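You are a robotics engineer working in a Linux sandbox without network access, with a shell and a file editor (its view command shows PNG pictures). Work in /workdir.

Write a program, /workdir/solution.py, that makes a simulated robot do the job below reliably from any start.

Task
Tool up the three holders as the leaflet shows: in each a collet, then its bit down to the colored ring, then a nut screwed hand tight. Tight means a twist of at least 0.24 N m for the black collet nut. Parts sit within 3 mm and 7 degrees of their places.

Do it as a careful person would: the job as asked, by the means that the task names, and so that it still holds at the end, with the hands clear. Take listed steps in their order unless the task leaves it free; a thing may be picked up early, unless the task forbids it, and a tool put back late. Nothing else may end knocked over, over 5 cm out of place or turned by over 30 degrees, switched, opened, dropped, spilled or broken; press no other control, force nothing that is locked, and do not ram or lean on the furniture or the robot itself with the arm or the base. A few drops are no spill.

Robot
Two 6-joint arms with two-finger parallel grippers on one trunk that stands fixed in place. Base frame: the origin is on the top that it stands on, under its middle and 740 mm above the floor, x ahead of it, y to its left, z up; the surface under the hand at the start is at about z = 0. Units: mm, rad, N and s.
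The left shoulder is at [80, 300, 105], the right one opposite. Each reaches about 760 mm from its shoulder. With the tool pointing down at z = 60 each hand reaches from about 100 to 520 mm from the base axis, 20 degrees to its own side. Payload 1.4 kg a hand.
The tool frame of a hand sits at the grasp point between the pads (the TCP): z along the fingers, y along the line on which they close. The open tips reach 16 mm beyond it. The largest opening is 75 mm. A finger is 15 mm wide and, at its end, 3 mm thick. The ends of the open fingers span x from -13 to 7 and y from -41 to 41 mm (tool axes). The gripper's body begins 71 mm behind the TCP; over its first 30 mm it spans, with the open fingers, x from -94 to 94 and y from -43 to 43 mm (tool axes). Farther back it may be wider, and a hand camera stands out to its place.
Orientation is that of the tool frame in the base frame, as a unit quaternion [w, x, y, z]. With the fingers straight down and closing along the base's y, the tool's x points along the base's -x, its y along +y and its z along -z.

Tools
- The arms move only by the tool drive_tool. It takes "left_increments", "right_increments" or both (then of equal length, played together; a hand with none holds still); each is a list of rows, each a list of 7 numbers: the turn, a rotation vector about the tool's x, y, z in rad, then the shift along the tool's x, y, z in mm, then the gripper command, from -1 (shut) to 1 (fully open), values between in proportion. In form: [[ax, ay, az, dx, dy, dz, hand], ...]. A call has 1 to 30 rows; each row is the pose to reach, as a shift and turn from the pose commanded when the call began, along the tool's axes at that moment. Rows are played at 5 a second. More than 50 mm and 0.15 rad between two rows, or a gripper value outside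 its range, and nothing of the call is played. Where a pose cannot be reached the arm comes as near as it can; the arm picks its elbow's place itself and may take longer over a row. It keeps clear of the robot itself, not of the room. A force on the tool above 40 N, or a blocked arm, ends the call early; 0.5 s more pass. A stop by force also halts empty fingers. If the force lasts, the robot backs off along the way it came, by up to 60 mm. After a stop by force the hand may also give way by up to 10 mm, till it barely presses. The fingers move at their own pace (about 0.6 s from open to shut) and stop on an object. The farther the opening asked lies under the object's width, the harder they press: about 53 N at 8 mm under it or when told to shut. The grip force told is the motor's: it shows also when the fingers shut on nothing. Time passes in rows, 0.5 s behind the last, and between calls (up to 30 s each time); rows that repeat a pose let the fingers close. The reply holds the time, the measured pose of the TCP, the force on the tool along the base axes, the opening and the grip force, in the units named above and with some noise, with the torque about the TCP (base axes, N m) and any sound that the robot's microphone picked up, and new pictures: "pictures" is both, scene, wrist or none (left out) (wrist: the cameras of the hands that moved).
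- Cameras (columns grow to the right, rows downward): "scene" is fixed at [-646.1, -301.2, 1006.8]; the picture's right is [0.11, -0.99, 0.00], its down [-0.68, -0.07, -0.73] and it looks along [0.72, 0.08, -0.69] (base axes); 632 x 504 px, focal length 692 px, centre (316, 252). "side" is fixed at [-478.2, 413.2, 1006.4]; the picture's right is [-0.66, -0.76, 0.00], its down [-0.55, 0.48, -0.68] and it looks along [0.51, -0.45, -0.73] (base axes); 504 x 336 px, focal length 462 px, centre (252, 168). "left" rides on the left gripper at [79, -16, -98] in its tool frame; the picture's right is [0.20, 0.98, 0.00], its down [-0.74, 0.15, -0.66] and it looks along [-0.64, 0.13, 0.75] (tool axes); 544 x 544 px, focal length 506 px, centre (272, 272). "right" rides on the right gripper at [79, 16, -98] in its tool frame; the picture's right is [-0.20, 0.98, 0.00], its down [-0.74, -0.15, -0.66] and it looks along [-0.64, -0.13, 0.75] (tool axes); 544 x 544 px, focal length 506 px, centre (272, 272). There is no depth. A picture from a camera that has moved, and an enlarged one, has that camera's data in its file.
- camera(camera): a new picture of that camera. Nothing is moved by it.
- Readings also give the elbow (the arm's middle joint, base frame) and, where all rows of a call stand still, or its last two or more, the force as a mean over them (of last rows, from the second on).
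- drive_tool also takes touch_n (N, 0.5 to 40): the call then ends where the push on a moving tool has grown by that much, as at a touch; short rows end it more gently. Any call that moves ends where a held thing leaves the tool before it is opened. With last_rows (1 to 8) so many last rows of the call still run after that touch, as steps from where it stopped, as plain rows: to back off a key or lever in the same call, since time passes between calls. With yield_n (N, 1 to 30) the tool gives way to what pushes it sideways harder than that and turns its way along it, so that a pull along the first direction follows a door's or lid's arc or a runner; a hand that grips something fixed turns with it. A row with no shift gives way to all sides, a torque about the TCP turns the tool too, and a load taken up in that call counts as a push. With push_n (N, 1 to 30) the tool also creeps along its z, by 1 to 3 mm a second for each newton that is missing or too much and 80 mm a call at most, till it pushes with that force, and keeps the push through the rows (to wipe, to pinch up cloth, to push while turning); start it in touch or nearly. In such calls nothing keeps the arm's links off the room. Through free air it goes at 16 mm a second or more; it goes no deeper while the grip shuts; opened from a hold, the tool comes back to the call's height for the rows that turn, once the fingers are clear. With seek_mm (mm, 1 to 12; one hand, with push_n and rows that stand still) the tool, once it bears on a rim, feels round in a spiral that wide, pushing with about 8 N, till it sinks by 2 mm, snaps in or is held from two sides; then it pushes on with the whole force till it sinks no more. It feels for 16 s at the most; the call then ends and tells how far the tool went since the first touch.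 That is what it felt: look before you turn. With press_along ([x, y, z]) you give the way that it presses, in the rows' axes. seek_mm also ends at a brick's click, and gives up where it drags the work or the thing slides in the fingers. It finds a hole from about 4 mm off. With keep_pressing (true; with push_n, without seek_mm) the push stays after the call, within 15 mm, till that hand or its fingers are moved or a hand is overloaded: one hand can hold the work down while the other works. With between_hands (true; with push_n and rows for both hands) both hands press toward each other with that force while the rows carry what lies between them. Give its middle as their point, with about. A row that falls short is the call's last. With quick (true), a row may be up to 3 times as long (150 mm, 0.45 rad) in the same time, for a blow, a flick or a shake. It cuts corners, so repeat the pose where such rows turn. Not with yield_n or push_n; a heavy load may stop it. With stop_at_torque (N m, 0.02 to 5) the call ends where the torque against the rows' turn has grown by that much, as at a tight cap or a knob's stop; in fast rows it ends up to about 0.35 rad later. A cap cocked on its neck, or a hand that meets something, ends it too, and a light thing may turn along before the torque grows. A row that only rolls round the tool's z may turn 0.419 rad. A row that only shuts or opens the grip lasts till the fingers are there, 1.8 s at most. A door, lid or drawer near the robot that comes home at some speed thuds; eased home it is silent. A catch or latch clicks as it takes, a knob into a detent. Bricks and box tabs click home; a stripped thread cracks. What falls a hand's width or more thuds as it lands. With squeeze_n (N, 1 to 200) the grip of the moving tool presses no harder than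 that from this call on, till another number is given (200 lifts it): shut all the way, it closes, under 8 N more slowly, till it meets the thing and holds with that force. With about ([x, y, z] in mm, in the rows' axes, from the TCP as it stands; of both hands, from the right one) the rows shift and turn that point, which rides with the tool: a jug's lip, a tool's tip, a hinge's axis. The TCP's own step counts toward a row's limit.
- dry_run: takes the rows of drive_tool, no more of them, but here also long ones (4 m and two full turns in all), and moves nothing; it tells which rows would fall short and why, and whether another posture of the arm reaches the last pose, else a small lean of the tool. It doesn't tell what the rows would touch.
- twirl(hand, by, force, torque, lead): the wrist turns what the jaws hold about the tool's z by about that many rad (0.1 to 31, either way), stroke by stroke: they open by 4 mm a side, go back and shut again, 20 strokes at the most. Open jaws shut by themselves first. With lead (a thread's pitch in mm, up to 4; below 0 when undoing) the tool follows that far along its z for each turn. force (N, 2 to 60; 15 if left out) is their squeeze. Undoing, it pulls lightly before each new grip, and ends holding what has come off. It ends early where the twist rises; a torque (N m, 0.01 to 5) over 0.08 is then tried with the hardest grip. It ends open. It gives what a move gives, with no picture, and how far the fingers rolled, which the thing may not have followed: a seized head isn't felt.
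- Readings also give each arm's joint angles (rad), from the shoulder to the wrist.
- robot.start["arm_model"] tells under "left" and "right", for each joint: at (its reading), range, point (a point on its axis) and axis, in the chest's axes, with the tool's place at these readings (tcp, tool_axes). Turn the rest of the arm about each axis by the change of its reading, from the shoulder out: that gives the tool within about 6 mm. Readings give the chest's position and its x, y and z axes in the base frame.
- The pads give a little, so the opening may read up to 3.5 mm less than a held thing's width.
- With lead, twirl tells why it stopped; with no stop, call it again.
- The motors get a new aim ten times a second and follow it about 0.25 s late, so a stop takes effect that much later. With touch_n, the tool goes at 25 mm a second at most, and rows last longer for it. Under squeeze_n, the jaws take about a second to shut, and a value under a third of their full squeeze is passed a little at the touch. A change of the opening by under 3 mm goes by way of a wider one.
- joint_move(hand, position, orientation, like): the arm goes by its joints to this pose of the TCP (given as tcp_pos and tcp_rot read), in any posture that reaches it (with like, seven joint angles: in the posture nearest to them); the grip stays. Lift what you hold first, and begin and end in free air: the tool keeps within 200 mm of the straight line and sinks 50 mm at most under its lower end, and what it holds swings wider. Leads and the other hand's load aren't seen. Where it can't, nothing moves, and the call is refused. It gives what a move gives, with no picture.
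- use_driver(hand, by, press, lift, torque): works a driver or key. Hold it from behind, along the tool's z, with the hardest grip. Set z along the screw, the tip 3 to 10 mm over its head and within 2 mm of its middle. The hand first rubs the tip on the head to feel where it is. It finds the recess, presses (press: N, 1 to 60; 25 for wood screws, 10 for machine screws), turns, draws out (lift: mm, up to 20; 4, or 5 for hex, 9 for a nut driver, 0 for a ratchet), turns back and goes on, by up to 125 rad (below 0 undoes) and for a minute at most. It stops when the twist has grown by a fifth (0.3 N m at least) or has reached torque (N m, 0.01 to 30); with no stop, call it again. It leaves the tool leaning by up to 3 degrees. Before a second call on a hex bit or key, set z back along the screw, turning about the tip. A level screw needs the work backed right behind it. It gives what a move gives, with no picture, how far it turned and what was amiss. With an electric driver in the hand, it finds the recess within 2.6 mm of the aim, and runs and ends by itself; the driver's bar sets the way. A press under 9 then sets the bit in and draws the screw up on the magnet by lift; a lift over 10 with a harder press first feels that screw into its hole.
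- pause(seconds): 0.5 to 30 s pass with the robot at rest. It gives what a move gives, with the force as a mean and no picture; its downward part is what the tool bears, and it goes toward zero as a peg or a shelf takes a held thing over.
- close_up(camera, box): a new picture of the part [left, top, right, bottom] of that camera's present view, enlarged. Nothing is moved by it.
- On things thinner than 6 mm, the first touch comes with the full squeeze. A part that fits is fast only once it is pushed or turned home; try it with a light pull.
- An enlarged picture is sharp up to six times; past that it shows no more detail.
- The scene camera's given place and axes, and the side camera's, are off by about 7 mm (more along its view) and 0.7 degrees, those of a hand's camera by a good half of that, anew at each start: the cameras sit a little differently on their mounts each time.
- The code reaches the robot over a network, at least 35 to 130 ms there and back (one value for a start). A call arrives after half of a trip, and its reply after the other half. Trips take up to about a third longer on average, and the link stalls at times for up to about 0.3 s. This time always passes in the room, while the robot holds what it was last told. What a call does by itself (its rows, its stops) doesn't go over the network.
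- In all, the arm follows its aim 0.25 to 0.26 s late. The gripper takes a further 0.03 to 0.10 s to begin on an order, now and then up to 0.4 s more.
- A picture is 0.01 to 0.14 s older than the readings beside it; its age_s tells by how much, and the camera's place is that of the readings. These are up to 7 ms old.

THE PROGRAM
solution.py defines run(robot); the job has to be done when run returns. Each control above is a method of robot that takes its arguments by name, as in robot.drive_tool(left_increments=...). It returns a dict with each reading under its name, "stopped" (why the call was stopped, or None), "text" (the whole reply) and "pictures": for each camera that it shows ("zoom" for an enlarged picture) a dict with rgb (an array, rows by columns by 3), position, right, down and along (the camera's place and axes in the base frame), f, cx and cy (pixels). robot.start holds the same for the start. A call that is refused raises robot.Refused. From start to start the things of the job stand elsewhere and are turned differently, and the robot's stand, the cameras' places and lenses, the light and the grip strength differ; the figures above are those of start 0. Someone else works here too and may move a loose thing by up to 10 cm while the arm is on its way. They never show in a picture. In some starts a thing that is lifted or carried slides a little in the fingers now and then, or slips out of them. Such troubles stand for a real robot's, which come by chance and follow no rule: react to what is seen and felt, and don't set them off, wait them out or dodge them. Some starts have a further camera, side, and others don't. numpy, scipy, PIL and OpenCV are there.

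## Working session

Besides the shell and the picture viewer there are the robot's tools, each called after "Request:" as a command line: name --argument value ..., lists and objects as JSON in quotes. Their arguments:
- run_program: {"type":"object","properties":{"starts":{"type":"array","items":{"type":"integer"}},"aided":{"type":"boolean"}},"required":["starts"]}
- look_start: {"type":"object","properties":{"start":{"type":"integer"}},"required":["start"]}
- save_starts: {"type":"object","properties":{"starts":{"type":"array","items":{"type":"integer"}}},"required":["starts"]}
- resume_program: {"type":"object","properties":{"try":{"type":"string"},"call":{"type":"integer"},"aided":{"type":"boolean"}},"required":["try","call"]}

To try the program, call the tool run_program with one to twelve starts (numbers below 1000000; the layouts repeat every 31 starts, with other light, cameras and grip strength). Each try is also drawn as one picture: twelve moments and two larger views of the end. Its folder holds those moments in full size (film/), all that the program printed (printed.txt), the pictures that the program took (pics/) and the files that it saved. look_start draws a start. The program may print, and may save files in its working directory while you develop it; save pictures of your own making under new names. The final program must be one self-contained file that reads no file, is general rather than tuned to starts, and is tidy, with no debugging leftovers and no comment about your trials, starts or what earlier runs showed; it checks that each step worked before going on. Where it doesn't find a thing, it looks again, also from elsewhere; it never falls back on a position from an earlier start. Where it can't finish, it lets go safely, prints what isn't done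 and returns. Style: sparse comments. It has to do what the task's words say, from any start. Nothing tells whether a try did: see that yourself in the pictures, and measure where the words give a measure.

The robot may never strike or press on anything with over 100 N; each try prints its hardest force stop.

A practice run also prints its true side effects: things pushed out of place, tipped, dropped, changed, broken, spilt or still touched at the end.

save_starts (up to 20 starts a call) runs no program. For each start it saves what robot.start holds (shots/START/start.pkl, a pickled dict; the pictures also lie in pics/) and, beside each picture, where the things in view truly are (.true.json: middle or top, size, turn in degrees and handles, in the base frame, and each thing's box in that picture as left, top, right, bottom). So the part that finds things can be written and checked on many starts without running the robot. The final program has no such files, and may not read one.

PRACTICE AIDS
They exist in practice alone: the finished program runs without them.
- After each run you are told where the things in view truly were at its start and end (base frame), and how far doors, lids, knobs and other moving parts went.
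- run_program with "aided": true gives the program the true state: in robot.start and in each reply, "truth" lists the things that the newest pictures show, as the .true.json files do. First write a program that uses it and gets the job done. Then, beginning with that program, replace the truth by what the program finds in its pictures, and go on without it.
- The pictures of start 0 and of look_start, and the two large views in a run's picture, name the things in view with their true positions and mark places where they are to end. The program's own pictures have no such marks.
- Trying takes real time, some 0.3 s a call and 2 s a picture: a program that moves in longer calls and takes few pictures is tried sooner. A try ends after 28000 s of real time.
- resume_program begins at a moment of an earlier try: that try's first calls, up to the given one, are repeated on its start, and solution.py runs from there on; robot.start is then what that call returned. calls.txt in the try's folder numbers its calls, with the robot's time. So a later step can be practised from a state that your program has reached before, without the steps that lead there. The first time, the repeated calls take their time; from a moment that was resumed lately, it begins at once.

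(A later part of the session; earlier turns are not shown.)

```bash
cd /workdir; cat src/d_est.py src/e_arm.py
```

```text
# ---------------------------------------------------------------- where things are

class Estimate:
    """One Kalman filter over the errors of the arms and cameras and the places of the things."""

    def __init__(self):
        self.x, self.P, self.slots = np.zeros(0), np.zeros((0, 0)), {}

    def __getitem__(self, key):
        return self.x[self.slots[key]]

    def put(self, key, mean, sigma):
        if key not in self.slots:
            self.slots[key] = np.arange(len(sigma)) + len(self.x)
            self.x, self.P = np.pad(self.x, (0, len(sigma))), np.pad(self.P, (0, len(sigma)))
        i = self.slots[key]
        self.x[i], self.P[i], self.P[:, i] = mean, 0, 0
        self.P[i, i] = np.square(sigma)

    def slope(self, keys, function):
        value = function()
        J = np.zeros((len(value), len(self.x)))
        for i in np.concatenate([self.slots[key] for key in keys]):
            self.x[i] += 1e-5
            J[:, i] = (function() - value) / 1e-5
            self.x[i] -= 1e-5
        return value, J

    def spread(self, keys, function, noise):
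        J = self.slope(keys, function)[1]
        return np.linalg.cholesky(J @ self.P @ J.T + noise)

    def correct(self, keys, miss, noise):
        """Moves the estimate so that miss() comes to zero; a surprising measurement counts for less."""
        before = self.x.copy()
        for _ in range(2):
            r, J = self.slope(keys, miss)
            r = r - J @ (self.x - before)
            S = J @ self.P @ J.T
            surprise = r @ np.linalg.solve(S + noise, r)
            K = self.P @ J.T @ inv(S + noise * max(1, surprise / 12))
            self.x = before - K @ r
        self.P = self.P - K @ J @ self.P
        self.P = (self.P + self.P.T) / 2


def difference(A, B, pivot):
    return np.r_[apply(A, pivot) - apply(B, pivot), rotvec(A[:3, :3] @ B[:3, :3].T)]


class Thing:
    """Something on the table; rest is how it lies there."""

    def __init__(self, estimate, bodies, place, rest=np.eye(4), sigma=60):
        self.estimate, self.bodies, self.rest = estimate, list(bodies), rest
        self.seen_by, self.under = set(), []
        self.slack = np.diag(np.square(np.repeat([0.8, 0.004] if abs(rest[2, 2]) > 0.9 else [1.5, 0.05], 3)))
        estimate.put(self, place, (sigma, sigma, 0.2))

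    @property
    def T(self):
        x, y, yaw = self.estimate[self]
        return pose((x, y, 0), rz(yaw)) @ self.rest


class Part:
    """A collet, bit or nut. It rests on a support, which may be a thing of its own, or it is in a hand."""

    def __init__(self, kind):
        self.kind, self.shape = kind, kind.body()
        self.support = self.body = self.in_hand = self.tilt = self.gripped = None
        self.failures = 0
        self.middle = UP * (4.2 if kind.foot else kind.top / 2)
        self.spine = np.linspace(kind.foot, kind.top, 9)[:, None] * UP

    def put(self, support, at=(0, 0, 0)):
        self.lift()
        self.support, self.body = support, self.kind.body(at)
        support.bodies.append(self.body)
        return self

    def lift(self):
        if self.support:
            self.support.bodies.remove(self.body)
        self.support = self.body = None

    @property
    def T(self):
        return self.support.T @ pose(self.body.at)

    @property
    def column(self):
        """Its body and those that it rests on."""
        return self.support.under + [body for body in self.support.bodies
                                     if isinstance(body, Block) or norm((body.at - self.body.at)[:2]) < 1]

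    @property
    def p(self):
        return apply(self.T, self.middle)


class Sight:
    """The pictures taken from one place by one camera."""

    def __init__(self, owner, shot, locate, blocked):
        self.owner, self.pictures, self.locate, self.blocked = owner, [Picture(shot)], locate, blocked
        self.bench = owner.bench

    @property
    def T(self):
        return self.locate()

    def close_up(self, points, least):
        wide = self.pictures[0]
        uv = self.pixel(points)
        half = min(max(np.ptp(uv, axis=0).max() / 2, least), 200) * wide.size / wide.size.min()
        middle = np.clip((uv.min(0) + uv.max(0)) / 2, half, wide.size - half)
        box = [int(v) for v in np.r_[middle - half, middle + half]]
        return self.bench.robot.close_up(camera=self.owner.name, box=box)['pictures']['zoom']

    def zoom(self, points, least=60):
        """Adds a close-up of the given points."""
        self.pictures.append(Picture(self.close_up(points, least)))

    def closer(self, points, least=42):
        return Sight(self.owner, self.close_up(points, least), self.locate, self.blocked)

    def pixel(self, X):
        return self.pictures[0].pixel(apply(inv(self.T), X))

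    def ground(self, uv, height):
        T = self.T
        ray = self.pictures[0].ray(uv) @ T[:3, :3].T
        return T[:3, 3] + ray * (height - T[2, 3]) / np.minimum(ray[..., 2:], -0.05)

    def covered(self, X, but=None):
        T = self.T
        return self.blocked(apply(inv(T), X)) | self.bench.hides(X, T[:3, 3], but)

    def sees(self, X, but=None, border=8):
        X = np.atleast_2d(X)
        return self.pictures[0].shows(apply(inv(self.T), X), border) & ~self.covered(X, but)

    def cover(self, but):
        return lambda Y: self.covered(apply(self.T, Y), but)

    def fit(self, bodies, guess, pivot, spread, covered):
        size = abs(spread[:3]).sum(1).max()
        fit = Fit(bodies, guess, pivot, spread, covered).search(self.pictures[0], 20000 if size > 8 else 3000)
        if size > 8:
            narrow = np.minimum(norm(spread, axis=1), (2, 2, 3, 0.02, 0.02, 0.02))
            second = Fit(bodies, fit.T, pivot, np.diag(narrow), covered).search(self.pictures[0])
            fit.u = np.linalg.solve(spread, difference(second.T, guess, pivot))
        fit.refine(self.pictures[:1])
        return fit.refine(self.pictures, (6, 4, 3, 2, 2)) if len(self.pictures) > 1 else fit

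    def fit_near(self, bodies, T, pivot, sigma, but=None):
        """Fits bodies near a pose in the room; sigma is the leeway in its shifts and turns."""
        into = inv(self.T)
        spread = np.kron(np.eye(2), into[:3, :3]) @ np.diag(sigma)
        return self.fit(bodies, into @ T, pivot, spread, self.cover(but))

    def accept(self, thing, fit):
        thing.seen_by.add(self.owner)
        self.bench.estimate.correct((self.owner, thing), lambda: difference(inv(self.T) @ thing.T, fit.T, fit.pivot),
                                    fit.covariance + thing.slack)

    def find(self, thing, pivot, least=0.55):
        """Fits a thing where it is expected; gives its pose as this sight shows it, or None."""
        guess = inv(self.T) @ thing.T
        spread = self.bench.estimate.spread(
            (self.owner, thing), lambda: difference(inv(self.T) @ thing.T, guess, pivot), thing.slack * 2)
        fit = self.fit(thing.bodies, guess, pivot, spread, self.cover(thing))
        if fit.score < least or fit.count < 50:
            return None
        self.accept(thing, fit)
        return self.T @ fit.T

    @cached_property
    def colours(self):
        """Log colours of the picture, relative to the table's."""
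        picture = self.pictures[0]
        logs = np.log(cv2.GaussianBlur(picture.rgb.astype(np.float32), (0, 0), 0.8) + 10)
        sample = logs[::4, ::4][self.open[::4, ::4] & on_bench(self.ground(picture.grid(4), 0))]
        sample = sample if len(sample) > 200 else logs[::4, ::4].reshape(-1, 3)
        blueness = sample[:, 2] - sample[:, 0]
        return logs - np.median(sample[blueness >= np.percentile(blueness, 75)], axis=0)

    @cached_property
    def open(self):
        """The pixels that the robot does not block."""
        picture = self.pictures[0]
        X = self.ground(picture.grid(4), 0)
        blocked = self.blocked(apply(inv(self.T), X.reshape(-1, 3))).reshape(X.shape[:2])
        return ~np.kron(blocked, np.ones((4, 4), bool))[:picture.size[1], :picture.size[0]]


def on_bench(X):
    return (X[..., 0] > -120) & (np.hypot(X[..., 0] - 60, X[..., 1] + 150) < 900) & (X[..., 1] < 520)


def behind_spheres(X, eye, spheres):
    way, centres = unit(X - eye), spheres[:, :3] - eye
    along = np.clip(way @ centres.T, 0, norm(X - eye, axis=1)[:, None])
    return ((centres ** 2).sum(1) - 2 * along * (way @ centres.T) + along ** 2 < (0.85 * spheres[:, 3]) ** 2).any(1)


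class Camera:
    """A camera that stands in the room."""

    def __init__(self, bench, name):
        self.bench, self.name = bench, name
        bench.estimate.put(self, 0, (7, 7, 10, 0.009, 0.009, 0.009))

    def sight(self, shot=None):
        shot = shot or self.bench.robot.camera(camera=self.name)['pictures'][self.name]
        told, spheres = Picture(shot).pose, np.vstack([MAST] + [arm.outline() for arm in self.bench.arms])

        def locate():
            e = self.bench.estimate[self]
            return told @ pose(e[:3], turn(e[3:]))

        return Sight(self, shot, locate, lambda Y: behind_spheres(apply(locate(), Y), told[:3, 3], spheres))


# ---------------------------------------------------------------- the arms

# Friction holds a joint until its command leads it by LAG (forwards, backwards).
# A one-row pulse that exceeds this by more than KICK moves the joint by GAIN of the rest.
LAG = np.array([(10, 21.5, 18, 25, 20, 17), (10, 27, 25, 26, 19, 21)]) / 1000
KICK = np.array([(11, 10.5, 10, 2, 5, 5), (11, 18, 10, 2, 5, 5)]) / 1000
GAIN = np.array([0.6, 0.56, 0.5, 0.34, 0.38, 0.35])
SHOULDER = np.eye(6)[1]
MIDDLE = np.array([0.4, 0.3, 1.4, 1.3, 1.57, 0])


class Arm:
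    def __init__(self, bench, name):
        self.bench, self.name = bench, name
        self.robot, self.estimate = robot, estimate = bench.robot, bench.estimate
        self.side = 1 if name == 'right' else -1
        self.foot = np.array([60., -300. * self.side, 0.])
        self.read(robot.start)
        self.command, self.adrift, self.opening, self.held, self.at_work = None, True, 75., None, False
        self.stickiness, self.wary, self.handicap = np.zeros((2, 6)), 0, 0.4 * (self.side < 0)
        self.lens = Picture(robot.start['pictures'][name])
        self.mount = inv(forward(self.side, self.q)) @ self.lens.pose
        self.calibrate_mount(self.lens)
        # Joint offsets and gains, shift and lean of the foot, turn of the camera.
        estimate.put(self, 0, np.repeat([0.02, 0.035, 0.01, 10, 0.012, 0.005], [3, 3, 6, 3, 3, 3]))
        estimate.correct([self], lambda: (self.tool - forward(self.side, self.q))[:3, 3], 64 * np.eye(3))

    def calibrate_mount(self, picture):
        runs = [(np.array(run) + (0, self.gap / 2, 0)) * (1, s, 1) for run in FINGER_RUNS for s in (-1, 1)]
        spread = np.diag([4, 4, 4, 0.004, 0.004, 0.004])
        fit = Fit([Wire(runs, 1.7)], inv(self.mount), self.mount[:3, 3], spread).search(picture, 10000)
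        self.calibrated = fit.refine([picture]).score > 0.75
        if self.calibrated:
            self.mount = inv(fit.T)

    def read(self, reply):
        self.reply, name = reply, self.name
        q = np.array(reply[name + '_joint angles'])[[0, 1, 3, 4, 5, 6]]
        told = pose(reply[name + '_tcp_pos'], Rotation.from_quat(np.roll(reply[name + '_tcp_rot'], -1)).as_matrix())
        w = np.repeat([1 / 0.07, 1 / 8e-4], 3)
        A = np.vstack([jacobian(self.side, q) * w[:, None], np.eye(6) / 4e-4])
        b = np.r_[difference(told, forward(self.side, q), (0, 0, 0)) * w, np.zeros(6)]
        self.q = q + np.linalg.lstsq(A, b, rcond=None)[0]
        self.gap, self.moment = reply[name + '_finger_gap'], reply[name + '_moment']

    @property
    def base(self):
        e = self.estimate[self]
        return shifted(about(self.foot, turn(e[15:18])), e[12:15])

    def frames(self, q):
        e, base = self.estimate[self], self.base
        return [base @ frame for frame in chain(self.side, q + e[:6] + e[6:12] * (q - MIDDLE))]

    @property
    def tool(self):
        return self.frames(self.q)[-1]

    @property
    def eye(self):
        """The camera in the tool's frame."""
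        return self.mount @ pose(R=turn(self.estimate[self][18:]))

    def joints(self, T, margin=0.04):
        """The readings at which the tool truly has pose T, or None."""
        e, q = self.estimate[self], inverse(self.side, inv(self.base) @ T, -0.2)
        if q is not None:
            q = (q - e[:6] + e[6:12] * MIDDLE) / (1 + e[6:12])
            if np.all((q > LOW + margin) & (q < HIGH - margin)):
                return q
        return None

    def reach(self, T):
        q = self.joints(T, -0.02)
        if q is None:
            raise Trouble('a pose is out of reach')
        return q

    def spheres(self, Q, opening, as_read=False):
        """Spheres round the links, the fingers, the hand and its load, for each of the joint positions Q."""
        hand = hand_spheres(self.side, opening)
        if self.held:
            kind = self.held.kind
            axis = np.linspace(kind.foot + 5, kind.top - 5, 5)[:, None] * UP
            hand = np.vstack([hand, np.c_[apply(self.held.in_hand, axis), np.full(5, kind.width / 2 + 1)]])
        frames = chain(self.side, np.atleast_2d(Q)) if as_read else self.frames(np.atleast_2d(Q))
        groups = [(frames[joint], np.array(group, float)) for joint, group in [*LINK_SPHERES.items(), (6, hand)]]
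        centres = [group[:, :3] @ T[:, :3, :3].transpose(0, 2, 1) + T[:, None, :3, 3] for T, group in groups]
        return np.hstack(centres), np.concatenate([group[:, 3] for _, group in groups])

    @property
    def pedestal(self):
        return np.array([(*apply(self.base, self.foot + UP * z), 50) for z in (20, 65, 110)])

    def outline(self):
        centres, radii = self.spheres(self.q, self.gap)
        return np.vstack([self.pedestal, np.c_[centres[0], radii]])

    @property
    def other(self):
        return next(arm for arm in self.bench.arms if arm is not self)

    @property
    def slipped(self):
        return bool(self.held) and self.gap < max(self.held.gripped - 4, 1.5)

    def sight(self):
        shots = self.reply.get('pictures') or {}
        shot = shots[self.name] if self.name in shots else self.robot.camera(camera=self.name)['pictures'][self.name]
        q, gap, eye, held = self.q, self.gap, self.eye, self.held
        spheres = np.vstack([MAST, self.other.outline(), self.outline()[:8]])
        T = self.tool @ eye

        def blocked(Y):
            X = apply(eye, Y)
            out = behind_fingers(X, eye[:3, 3], gap) | behind_spheres(apply(T, Y), T[:3, 3], spheres)
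            if held:
                into = inv(held.in_hand)
                start = eye[:3, 3] + unit(X - eye[:3, 3]) * np.minimum(norm(X - eye[:3, 3], axis=1), 180)[:, None]
                out |= hidden([held.shape], apply(into, start), apply(into, eye[:3, 3]))
            return out

        return Sight(self, shot, lambda: self.frames(q)[-1] @ self.eye, blocked)

    def inspect(self, sight):
        """Finds how the held part sits between the fingers."""
        part, eye = self.held, self.eye
        into = np.kron(np.eye(2), eye[:3, :3].T)

        def covered(Y):
            fingers = behind_fingers(apply(eye, Y), eye[:3, 3], self.gap)
            return fingers | self.bench.hides(apply(sight.T, Y), sight.T[:3, 3])

        fits = []
        for slip in (1, 3.5):
            spread = into @ np.diag([1.5 * slip, 0.6, 1.5 * slip, 0.015, 0.035 * slip, 0.015])
            fits.append(sight.fit([part.shape], inv(eye) @ part.in_hand, UP * (part.kind.low + 5), spread, covered))
            if fits[-1].score > 0.75:
                break
        fit = max(fits, key=lambda fit: fit.score)
        if fit.score < 0.45:
            raise Trouble(f'the {part.kind.name} does not show between the fingers')
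        part.in_hand = eye @ fit.T

    def hold_still(self):
        """Makes the present pose the commanded one."""
        self.command = forward(self.side, np.clip(self.q, LOW + 0.005, HIGH - 0.005))
        p, w = self.command[:3, 3], np.roll(Rotation.from_matrix(self.command[:3, :3]).as_quat(), 1)
        with suppress(self.robot.Refused):
            self.read(self.robot.joint_move(hand=self.name, position=p.tolist(), orientation=w.tolist()))
            self.adrift = False

    def play(self, commands, opening=None, look=False, **options):
        """Plays joint commands, one row each, and gives the reason if the robot stopped early."""
        if self.adrift:
            self.hold_still()
        self.opening = self.opening if opening is None else opening
        poses = [self.command]
        for goal in forward(self.side, np.clip(commands, LOW + 0.002, HIGH - 0.002)):
            start = poses[-1]
            d = difference(goal, start, (0, 0, 0))
            n = math.ceil(max(norm(d[:3]) / 48, norm(d[3:]) / 0.145, 1))
            poses += [pose(start[:3, 3] + d[:3] * k / n, turn(d[3:] * k / n) @ start[:3, :3]) for k in range(1, n + 1)]
        for first in range(1, len(poses), 30):
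            steps = inv(self.command) @ np.array(poses[first:first + 30])
            rows = [[*rotvec(T[:3, :3]).tolist(), *T[:3, 3].tolist(), self.opening / 37.5 - 1] for T in steps]
            wanted = {'pictures': 'wrist'} if look and first + 30 >= len(poses) else {}
            self.read(self.robot.drive_tool(**{self.name + '_increments': rows}, **wanted, **options))
            self.command = self.command @ steps[-1]
            if self.slipped:
                self.adrift = True
                raise Trouble(f'the {self.held.kind.name} has slipped')
            if self.reply['stopped'] or 'short by' in self.reply['text']:
                self.adrift = True
                self.wary += 5 * ('would meet' in self.reply['text'])
                return self.reply['stopped'] or 'the arm fell short'
        return None

    def lag(self, Q, way):
        """How far the command has to lead each joint to move it that way; the shoulder takes more at a long reach."""
        reach = norm((chain(self.side, Q)[5][..., :3, 3] - self.foot)[..., :2], axis=-1, keepdims=True)
        return np.where(way > 0, *LAG) * np.clip(way / 0.002, -1, 1) * (1 + SHOULDER * (reach - 320) / 423)

    def follow(self, way, relax=True, **options):
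        """Moves through joint positions, leading each joint by what its friction takes."""
        way = np.array(way)
        led = way + self.lag(way, np.vstack([way[1:], way[-1]]) - np.vstack([self.q, way[:-1]]))
        return self.play([*led, led[-1], way[-1]] if relax else led, **options)

    def line(self, goal, step, start=None):
        start = self.tool if start is None else start
        d = difference(goal, start, (0, 0, 0))
        n = math.ceil(max(norm(d[:3]) / step, norm(d[3:]) / 0.12, 1))
        return [self.reach(pose(start[:3, 3] + d[:3] * k / n, turn(d[3:] * k / n) @ start[:3, :3]))
                for k in range(1, n + 1)]

    def glide(self, goal, step=15, **options):
        return self.follow(self.line(goal, step), **options)

    def raised(self, q, height):
        return q + SHOULDER * height / jacobian(self.side, q)[2, 1]

    def lower(self, depth, least=0):
        """Lowers the hand by the shoulder alone: friction holds the other joints, so it does not stray."""
        end = np.maximum(self.raised(self.q, -depth), self.q + SHOULDER * least)
        return self.follow(np.linspace(self.q, end, 2 + int(abs(depth) / 2.5))[1:])

    def grip(self, opening, **options):
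        return self.play([self.q] * 2, opening, **options)

    def nudge(self, error):
        """Moves the joints by small amounts: by a pulse, or for more by a short steady lead."""
        start, sign, size = self.q, np.sign(error), abs(error)
        which, far = ((sign < 0).astype(int), np.arange(6)), size > 0.012
        lead = self.lag(start, sign) + sign * self.stickiness[which]
        steady, pulse = far * (error + lead), ~far * (lead + sign * KICK[which] + error / GAIN)
        rest = start + error * np.where(far, 1, 0.6)
        self.play([start + steady] * 2 * int(far.any()) + [start + steady + pulse, rest])
        short = sign * (error - self.q + start) / np.where(far, 1, GAIN)
        self.stickiness[which] = np.clip(self.stickiness[which] + np.clip(0.5 * short, -0.004, 0.005), -0.012, 0.018)

    def settle(self, goal, point, sideways, height=1.5, tries=10):
        """Brings a point of the tool to its place in pose goal, by wrist and shoulder alone if it stays straight."""
        target, wanted = apply(goal, point), self.reach(goal)
        for attempt in range(tries + 1):
            miss, error = target - apply(self.tool, point), wanted - self.q
            J, turning = np.split(jacobian(self.side, self.q, apply(forward(self.side, self.q), point)), 2)
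            there = norm(miss[:2]) < sideways and abs(miss[2]) < height and norm(turning @ error) < 0.04
            if there or attempt == tries:
                return there
            for move in (np.zeros(6), error * (abs(error) > (0.006, 0.012, 0.012, 0.02, 0.02, 0.02))):
                rest = miss - J @ move
                sweep = np.linalg.solve(J[:2, 3:5], rest[:2])
                if abs(rest[2] - J[2, 3:5] @ sweep) < 0.7 * height:
                    move[3:5] += sweep
                else:
                    move[[1, 3, 4]] += np.linalg.solve(J[:, [1, 3, 4]], rest)
                if norm(turning @ (error - move)) < 0.032:
                    break
            self.nudge(move * (abs(move) * np.maximum(norm(J, axis=0), 60) > 0.4 * sideways))
```

```bash
cd /workdir; cat src/f_bench.py
```

```text
# ---------------------------------------------------------------- finding the things

def face_marks(T, length, width, margin, drop):
    """Points in a face that lies in the x-y plane of T, and pairs of points beside it, the second one lower."""
    x, y = np.linspace(-1, 1, 10) * (length / 2 - 4), np.linspace(-1, 1, 5) * (width / 2 - 4)
    inside = [(a, b, 0) for a in x for b in y]
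    beside = [(a, s * (width / 2 + margin), 0) for a in x for s in (-1, 1)]
    beside += [(s * (length / 2 + margin), b, 0) for b in y for s in (-1, 1)]
    return np.vstack([apply(T, inside), apply(T, beside), apply(T, beside) - UP * drop])


CARD_MARKS = face_marks(Card.FACE @ pose((0, 0, 148), rx(math.pi / 2)), 420, 297, 9, 0)
RACK_MARKS = face_marks(pose(UP * 29.5), 250, 80, 10, 29.5)
STAND_MARKS = face_marks(pose(UP * 25), 147, 29, 8, 25)
RACK_VIEW = [(x + dx, y, z) for x in HOLDER_X for dx in (-25, 25) for y, z in ((-45, 15), (0, 85))]


def hunt(sight, marks, paleness, count):
    """The likeliest places (x, y, yaw) of a face that is paler than what is beside it."""
    picture, into = sight.pictures[0], inv(sight.T)
    pale = np.clip(sight.colours @ np.float32(paleness[:3]) + paleness[3], 0, 1) - 0.5
    pale = np.pad(cv2.GaussianBlur(pale, (0, 0), 1) * sight.open, 1)

    def merit(places):
        c, s = np.cos(places[:, 2:]), np.sin(places[:, 2:])
        x, y, z = marks.T
        X = np.stack([places[:, :1] + c * x - s * y, places[:, 1:2] + s * x + c * y, z + 0 * c], -1)
        uv = np.clip(picture.pixel(apply(into, X)) + 1, 0, picture.size + 1).astype(int)
        v = pale[uv[..., 1], uv[..., 0]]
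        return v[:, :50].mean(1) - np.minimum(v[:, 50:80], v[:, 80:]).mean(1) - ~on_bench(places)

    start = sight.ground(RNG.random((60000, 2)) * picture.size * 1.3 - picture.size * 0.15, marks[:50, 2].mean())
    places = np.c_[start[:, :2], RNG.uniform(-math.pi, math.pi, len(start))][on_bench(start)][:20000]
    if len(places) < 500:
        return []
    places = places[np.argsort(-np.concatenate([merit(part) for part in np.array_split(places, 10)]))[:400]]
    merits = merit(places)
    for size in np.geomspace(25, 1.5, 45):
        trial = places + RNG.normal(size=places.shape) * size * (1, 1, 0.008)
        new = merit(trial)
        places, merits = np.where((new > merits)[:, None], trial, places), np.maximum(new, merits)
    found = []
    for i in np.argsort(-merits):
        if merits[i] > 0.2 and all(norm(places[i, :2] - place[:2]) > 25 for place in found):
            found.append(places[i])
    return found[:count]


def hues(colours):
    """How blue, green and red each pixel is; above 1 is clearly so."""
    red, blue = colours[..., 0] - colours[..., 1], colours[..., 2] - colours[..., 1]
    return np.stack([(blue - 0.5 * np.maximum(red, 0)) / 0.18, np.minimum(-red / 0.1, -blue / 0.3),
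                     np.minimum(red / 0.55, (red + blue) / 0.37)], -1)


def colour_at(sight, X, but):
    """The share of each colour among the points X; none if too few of them show."""
    seen = sight.sees(X, but)
    if seen.mean() < 0.4:
        return np.zeros(3)
    u, v = sight.pixel(X[seen]).astype(int).T
    return (hues(sight.colours[v, u]) > 1).mean(0)


def ring_colour(sight, T, slot, taken, but=None):
    """The colour of the ring in a slot of a stand that has pose T; none if a bit in another slot may hide it."""
    centre, eye = np.array([slot, 0, RING_IN_STAND]), apply(inv(T), sight.T[:3, 3])
    front = unit((eye - centre) * (1, 1, 0)) * 6
    X = np.array([centre + rz(a) @ front + UP * z for a in (-0.8, -0.4, 0, 0.4, 0.8) for z in (2, 4, 6)])
    others = [Lathe([(0, 0), (8, 0), (8, 47), (0, 47)], [], at=(x, 0, RING_IN_STAND)) for x in taken if x != slot]
    return np.zeros(3) if others and hidden(others, X, eye).mean() > 0.2 else colour_at(sight, apply(T, X), but)


def assign(shares, least, number):
    """Colours for three places, if that number of them have at least that share of theirs."""
    order = max(itertools.permutations(range(3)), key=lambda order: shares[range(3), order].sum())
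    return [COLOURS[i] for i in order] if (shares[range(3), order] > least).sum() >= number else None


def blobs(sight, mask, height, areas):
    """Where the patches of a mask lie whose area in square mm is within the given range."""
    _, _, stats, centres = cv2.connectedComponentsWithStats(np.uint8(mask & sight.open))
    X = sight.ground(centres[1:] + 0.5, height)
    scale = norm(X - sight.T[:3, 3], axis=1) / sight.pictures[0].f
    area, extent = stats[1:, 4] * scale ** 2, stats[1:, 2:4].max(1) * scale
    return X[(area > areas[0]) & (area < areas[1]) & (extent < 80) & on_bench(X)]


def gaps(X, spheres):
    """How far each point is from the nearest of the spheres."""
    squares = (X ** 2).sum(-1)[..., None] - 2 * X @ spheres[:, :3].T + (spheres[:, :3] ** 2).sum(1)
    return (np.sqrt(abs(squares)) - spheres[:, 3]).min(-1)


CELLS = np.array([(x, y, 12) for x in range(-105, 900, 30) for y in range(-900, 520, 30)
                  if math.hypot(x - 60, abs(y) - 300) < 780], float)


class Bench:
    """The robot's picture of its table: what stands where, and how much room is left."""

    def __init__(self, robot):
        self.robot, self.estimate = robot, Estimate()
        self.things, self.loose, self.fallen, self.unrest = [], [], set(), 0
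        self.leaflet = self.rack = self.stand = self.order = None
        self.holders, self.patches, self.depth = set(), np.zeros((3, 3)), math.inf
        self.fitted = {x: [] for x in HOLDER_X}
        self.unseen, self.bare = np.ones(len(CELLS)), np.zeros(len(CELLS), bool)
        self.arms = [Arm(self, 'right'), Arm(self, 'left')]
        self.cameras = [Camera(self, name) for name in ('scene', 'side') if name in robot.start['pictures']]

    @property
    def floor(self):
        """The height that the arms keep on their way."""
        return 262 if not self.leaflet else 35 if self.stand and len(self.holders) == 3 else 75

    def hides(self, X, eye, but=None):
        out = np.zeros(len(X), bool)
        if len(X):
            middle = X.mean(0)
            line, size = np.linspace(middle, middle + unit(eye - middle) * 400, 40), norm(X - middle, axis=1).max() + 8
            for thing in self.things:
                into = inv(thing.T)
                near = [body for body in thing.bodies if body.distance(apply(into, line)).min() < size]
                if near and thing is not but:
                    out |= hidden(near, apply(into, X), apply(into, eye), min(400, norm(eye - middle)))
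        return out

    def stack(self, x):
        """The bodies of a holder and of what is in it."""
        return [RACK[1 + HOLDER_X.index(x)]] + [part.body for part in self.fitted[x]]

    def top(self, x):
        return max(body.at[2] + body.section[:, 1].max() for body in self.stack(x))

    def clearance(self, arm, Q, opening, spare=(), floor=0, close=False):
        """The least room round the arm at each of Q, sparing some bodies.

        For close work the load and the other arm do not count, and the fingers may skim the table and spared blocks;
        when a step has failed again and again, they may also brush against other blocks."""
        X, radii = arm.spheres(Q, opening)
        if close and arm.held:
            X, radii = X[:, :-5], radii[:-5]
        fingers = close & np.isin(np.arange(len(radii)) - LINK_COUNT, range(FINGER_COUNT))
        flat = X[..., 2] - np.where(np.arange(len(radii)) < 6, min(floor, 70), floor) - radii
        room = X[..., 0] + 230 - radii
        if self.rack:
            room = np.minimum(room, self.depth - apply(inv(self.rack.T), X)[..., 1] - radii)
        for thing in self.things:
            Y, blur = apply(inv(thing.T), X), (0 if arm in thing.seen_by or close else 10) + 5 * (thing is self.leaflet)
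            for body in thing.bodies:
                if body not in spare:
                    brush = isinstance(body, Block) * fingers * 2.5 * max(self.unrest - 0.8, 0)
                    room = np.minimum(room, body.distance(Y) - radii - blur + brush)
                elif isinstance(body, Block):
                    flat = np.minimum(flat, body.distance(Y) - radii)
        room = np.minimum.reduce([room, flat + 25 * (fingers & (flat > -1.5)), gaps(X, MAST) - radii - 4]).min(1)
        return np.minimum(room, self.elbow_room(arm, Q, opening, close) * (2 if close else 1))

    def elbow_room(self, arm, Q, opening, close):
        """The room between the arm and the rest of the robot, which keeps clear of itself by its readings."""
        X, radii = arm.spheres(Q, opening, as_read=True)
        room = gaps(X, np.vstack([MAST, arm.other.pedestal if close else arm.other.outline()]))
        ends, hand = X[:, 8:], X[:, LINK_COUNT:]
        room[:, 8:] = np.minimum.reduce([room[:, 8:], from_cylinder(ends - arm.foot, 50, -20, 130)]
                                        + [PLINTH.distance(ends - each.foot + (7, 0, 0)) for each in self.arms])
        upper_arm = (norm(hand[:, :, None] - X[:, None, :3], axis=-1) - radii[:3]).min(2)
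        room[:, LINK_COUNT:] = np.minimum(room[:, LINK_COUNT:], upper_arm)
        return (room - radii)[:, :-5 if arm.held else None].min(1) - 11 - arm.wary

    def room(self, X, but=None):
        """How far each point is from all things."""
        return np.min([body.distance(apply(inv(thing.T), X))
                       for thing in self.things if thing is not but for body in thing.bodies], axis=0)

    def blocks_near(self, X, margin):
        return [body for thing in self.things for body in thing.bodies
                if isinstance(body, Block) and (body.distance(apply(inv(thing.T), X)) < margin).any()]

    def blocks_under(self, X):
        return self.blocks_near(X * (1, 1, 0) + UP, 0)

    def add(self, sight, fit, bodies, rest=np.eye(4)):
        T = sight.T @ fit.T @ inv(rest)
        thing = Thing(self.estimate, bodies, (*T[:2, 3], math.atan2(T[1, 0], T[0, 0])), rest)
        sight.accept(thing, fit)
        self.things.append(thing)
        return thing

    def candidates(self, sight, bodies, marks, paleness, count):
        """Fits of a big thing at its likeliest places, with the sights that they were made in."""
        for x, y, yaw in hunt(sight, marks, paleness, count):
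            T, near = pose((x, y, 0), rz(yaw)), sight
            X = apply(T, marks)
            if sight.sees(X[:50]).mean() < 0.25:
                continue
            if np.ptp(sight.pixel(X), axis=0).max() < 190 and marks is not CARD_MARKS:
                near = sight.closer(np.vstack([X, X + UP * 50]))
            yield near, near.fit_near(bodies, T, marks[:50].mean(0), (7, 7, 6, 0.02, 0.02, 0.04))

    def seek_leaflet(self, sight):
        candidates = self.candidates(sight, [Card()], CARD_MARKS, (1.8, 0, 0, -0.55), 4)
        # Seen nearly edge on, the sheet fits in many places.
        fits = [fit for _, fit in candidates if fit.count > 120 and unit(inv(fit.T @ Card.FACE)[:3, 3])[1] < -0.22]
        fit = max(fits, key=lambda fit: fit.score * fit.count ** 0.5, default=None)
        if fit and fit.score > 0.55:
            self.leaflet = self.add(sight, fit, fit.bodies)

    def seek_rack(self, sight):
        for near, fit in self.candidates(sight, RACK, RACK_MARKS, (7, 0, -5.5, -0.5), 2):
            if fit.score > 0.45:
                # The holders repeat, so an outline that is one holder off also fits in part.
                along = [near.fit_near(RACK, near.T @ fit.T @ pose((x, 0, 0)), fit.pivot, (3, 3, 3, 0.01, 0.01, 0.02))
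                         for x in HOLDER_X[::2]]
                fit = max([fit] + along, key=lambda fit: (fit.score - 0.45) * fit.count)
            if fit.score > 0.52 and fit.count > 600:
                self.rack = self.add(near, fit, RACK)
                if apply(inv(self.rack.T), self.arms[0].foot)[1] > 0:
                    self.estimate.x[self.estimate.slots[self.rack][2]] += math.pi
                # What lies behind the leaflet is not known, so the arms go no farther back than they are.
                spheres = np.vstack([arm.outline() for arm in self.arms])
                self.depth = max(425, (apply(inv(self.rack.T), spheres[:, :3])[:, 1] + spheres[:, 3]).max() + 25)
                return

    def seek_stand(self, sight):
        for near, fit in self.candidates(sight, STAND, STAND_MARKS, (2.8, 0, 0, -0.55), 3):
            T = near.T @ fit.T
            order = assign(np.array([ring_colour(near, T, x, SLOT_X) for x in SLOT_X]), 0.3, 2)
            if order and fit.score > 0.5:
                self.stand = self.add(near, fit, STAND)
                for colour, x in zip(order, SLOT_X):
                    self.loose.append(Part(BITS[colour]).put(self.stand, (x, 0, RING_IN_STAND)))
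                return

    def read_patches(self, sight):
        """Reads which colour the rack's label gives each holder."""
        T = self.rack.T
        eye = apply(inv(T), sight.T[:3, 3])
        if abs(eye[1]) - 40 > 0.15 * norm(eye):
            for i, x in enumerate(HOLDER_X):
                X = apply(T, [(x + dx, 40.5 * np.sign(eye[1]), z) for dx in range(-34, 35, 2) for z in (11, 15, 19)])
                self.patches[i] = np.maximum(self.patches[i], colour_at(sight, X, self.rack))
            self.order = assign(self.patches, 0.06, 3)

    def check_rack(self, sight):
        """Notes the holders that a sight shows, and gives the rack up if one is not where it should be."""
        for x in sorted(set(HOLDER_X) - self.holders):
            fit = sight.fit_near(self.stack(x), self.rack.T, (x, 0, 60), (2, 2, 2, 0.005, 0.005, 0.005), self.rack)
            if fit.count > 150 and fit.score > 0.55:
                self.holders.add(x)
            elif fit.count > 150 and fit.score < 0.4:
                return self.drop_rack()

    def drop_rack(self):
        self.things.remove(self.rack)
        self.rack, self.order, self.holders, self.patches = None, None, set(), np.zeros((3, 3))

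    def check_ring(self, sight, part):
        """Makes sure of the colour of a bit in the stand."""
        bits = [other for other in self.loose if other.support is self.stand]
        shares = ring_colour(sight, self.stand.T, part.body.at[0], [bit.body.at[0] for bit in bits], self.stand)
        for bit in bits:
            if shares.max() > 0.5 and bit is not part and bit.kind is BITS[COLOURS[shares.argmax()]]:
                here, there = part.body.at, bit.body.at
                part.put(self.stand, there)
                bit.put(self.stand, here)
                raise Trouble(f'the {bit.kind.name} was taken for the {part.kind.name}')

    def count(self, kind):
        parts = self.loose + [arm.held for arm in self.arms if arm.held] + sum(self.fitted.values(), [])
        return sum(part.kind is kind for part in parts)

    def suspect(self, X):
        """Has the next search begin round a place."""
        self.unseen = np.maximum(self.unseen, 0.1 + 3 * np.exp(-(norm((CELLS - X)[:, :2], axis=1) / 130) ** 2))

    def take(self, part):
        support = part.support
        self.loose.remove(part)
        part.lift()
        if not support.bodies:
            self.things.remove(support)

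    def forget(self, part):
        self.suspect(part.p)
        self.take(part)

    def seek_parts(self, sight):
        """Adds the loose parts that this sight shows and that were not known."""
        colours = sight.colours
        red, blue = colours[..., 0] - colours[..., 1], colours[..., 2] - colours[..., 1]
        dark = cv2.morphologyEx(np.uint8(colours[..., 1] < -0.7), cv2.MORPH_OPEN, np.ones((3, 3))) > 0
        marks = [(COLLET, (blue < -0.36) & (red > 0.05) & (red < 0.55), 15, (70, 900)), (NUT, dark, 11, (350, 2200))]
        marks += [(kind, hues(colours)[..., i] > 1, 8, (25, 220))
                  for i, kind in enumerate(BITS.values()) if kind in self.fallen]
        for kind, mask, height, areas in marks:
            for X in blobs(sight, mask, height, areas)[:12]:
                if kind in self.fallen:
                    X = self.landing(sight, kind, X)
                known = any(part.kind is kind and norm(part.p - X) < 0.7 * kind.width + 8 for part in self.loose)
                wanted = self.count(kind) < kind.number or sight.owner in self.arms and kind.number > 1
                if wanted and not known and not sight.covered(X[None])[0]:
                    self.examine(sight, kind, X)

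    def landing(self, sight, kind, X):
        """Where a fallen part is that seems to be at X: it may have come down on a block, or back into its slot."""
        for block in (RACK[0], STAND[0], TRAY):
            Y = sight.ground(sight.pixel(X), X[2] + block.height)
            if block in self.blocks_under(Y):
                for slot in [(x, 0, RING_IN_STAND) for x in SLOT_X if kind.foot and not self.count(kind)]:
                    ring = apply(self.stand.T, slot) + 4 * UP
                    if norm(sight.ground(sight.pixel(X), ring[2]) - ring) < 8:
                        self.loose.append(Part(kind).put(self.stand, slot))
                return Y
        return X

    def guesses(self, sight, part, X):
        """The ways in which a part that shows at X may rest: its pitch, the blocks that bear it, and its pose."""
        kind, fallen = part.kind, part.kind in self.fallen
        for pitch in (0, math.pi, lying(kind)) + LEANING * bool(kind.foot) if fallen else (0,):
            under = self.blocks_under(X) if fallen and pitch not in LEANING else []
            rest = shifted(resting(kind, pitch), UP * sum(block.height for block in under))
            for yaw in np.arange(1 if pitch in (0, math.pi) else 12) * math.pi / 6:
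                T = pose(R=rz(yaw)) @ rest
                middle = apply(T, part.middle)
                T = shifted(T, sight.ground(sight.pixel(X), middle[2]) - middle)
                raised = apply(T, part.spine)[apply(T, part.spine)[:, 2] > 12]
                if pitch not in LEANING:
                    yield pitch, under, rest, T
                elif self.blocks_near(raised, 11) and not self.blocks_near(raised, -4):
                    yield pitch, self.blocks_near(raised, 11), rest, T

    def examine(self, sight, kind, X):
        """Adds a part of the given kind if one is at X, in the way of resting that fits best."""
        part, size = Part(kind), sight.pictures[0].f * kind.width / norm(X - sight.T[:3, 3])
        if size < 32 and self.count(kind) >= kind.number:
            return None
        near, fits = sight, []
        if kind in self.fallen or size < 32:
            near = sight.closer([X], np.clip(size * 50 / kind.width, 42, 200))
        for pitch, under, rest, T in self.guesses(sight, part, X):
            lean, spin = (0.015, 0.001) if pitch in (0, math.pi) else (0.09 if pitch in LEANING else 0.04, 0.15)
            fit = near.fit_near([part.shape], T, part.middle, (4, 4, 4, lean, lean, spin))
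            if pitch in LEANING:
                rest = resting(kind, math.acos((near.T @ fit.T)[2, 2]))
            fits.append((fit.score * min(fit.count, 200) ** 0.3 * (0.9 if pitch in LEANING else 1), fit, under, rest))
        _, fit, under, rest = max(fits, key=lambda entry: entry[0])
        if not (fit.score > 0.6 and fit.count > 70 or fit.score > 0.48 and fit.count > 140 and rest[2, 2] > 0.9):
            return None
        X = apply(near.T @ fit.T, part.middle)
        twins = [other for other in self.loose if other.kind is kind and norm(other.p - X) < 140]
        for other in sorted(twins, key=lambda other: norm(other.p - X)):
            surplus = self.count(kind) >= kind.number and sight.owner not in other.support.seen_by
            if surplus or norm(other.p - X) < kind.width:
                self.take(other)
        self.loose.append(part.put(self.add(near, fit, [], rest)))
        part.support.under = under
        return part

    def seek(self, sight):
        """Takes in all that a sight shows."""
        if not self.leaflet:
            self.seek_leaflet(sight)
        if self.rack and sight.owner in self.arms and sight.owner in self.rack.seen_by:
            self.check_rack(sight)
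        if not self.rack:
            self.seek_rack(sight)
        if not self.stand:
            self.seek_stand(sight)
        if self.rack and not self.order and sight.owner in self.rack.seen_by:
            self.read_patches(sight)
        self.seek_parts(sight)
        seen = sight.sees(CELLS)
        detail = sight.pictures[0].f / norm(CELLS[seen] - sight.T[:3, 3], axis=1)
        self.unseen[seen] *= 1 - np.minimum(0.6 * detail, 0.85)
        u, v = sight.pixel(CELLS[seen] * (1, 1, 0)).astype(int).clip(0, sight.pictures[0].size - 1).T
        self.bare[seen] = abs(sight.colours[v, u, 2] - sight.colours[v, u, 0]) < 0.2

    def refit(self, sight):
        """Refits the big things that a sight shows well."""
        for thing, marks in ((self.rack, RACK_MARKS), (self.stand, STAND_MARKS), (self.leaflet, CARD_MARKS)):
            if thing and sight.sees(apply(thing.T, marks[:50]), thing).mean() > 0.4:
                sight.find(thing, marks[:50].mean(0), 0.5)

    def review(self, sight):
        """Refits the known things that a sight shows well, and then seeks the others."""
        self.refit(sight)
        for part in list(self.loose):
            near = sight.owner in self.arms and norm(part.p - sight.T[:3, 3]) < 450
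            if near and part.support not in (self.stand, self.rack) and sight.sees(part.p, part.support, 25)[0]:
                sight.find(part.support, part.middle)
        self.seek(sight)
```

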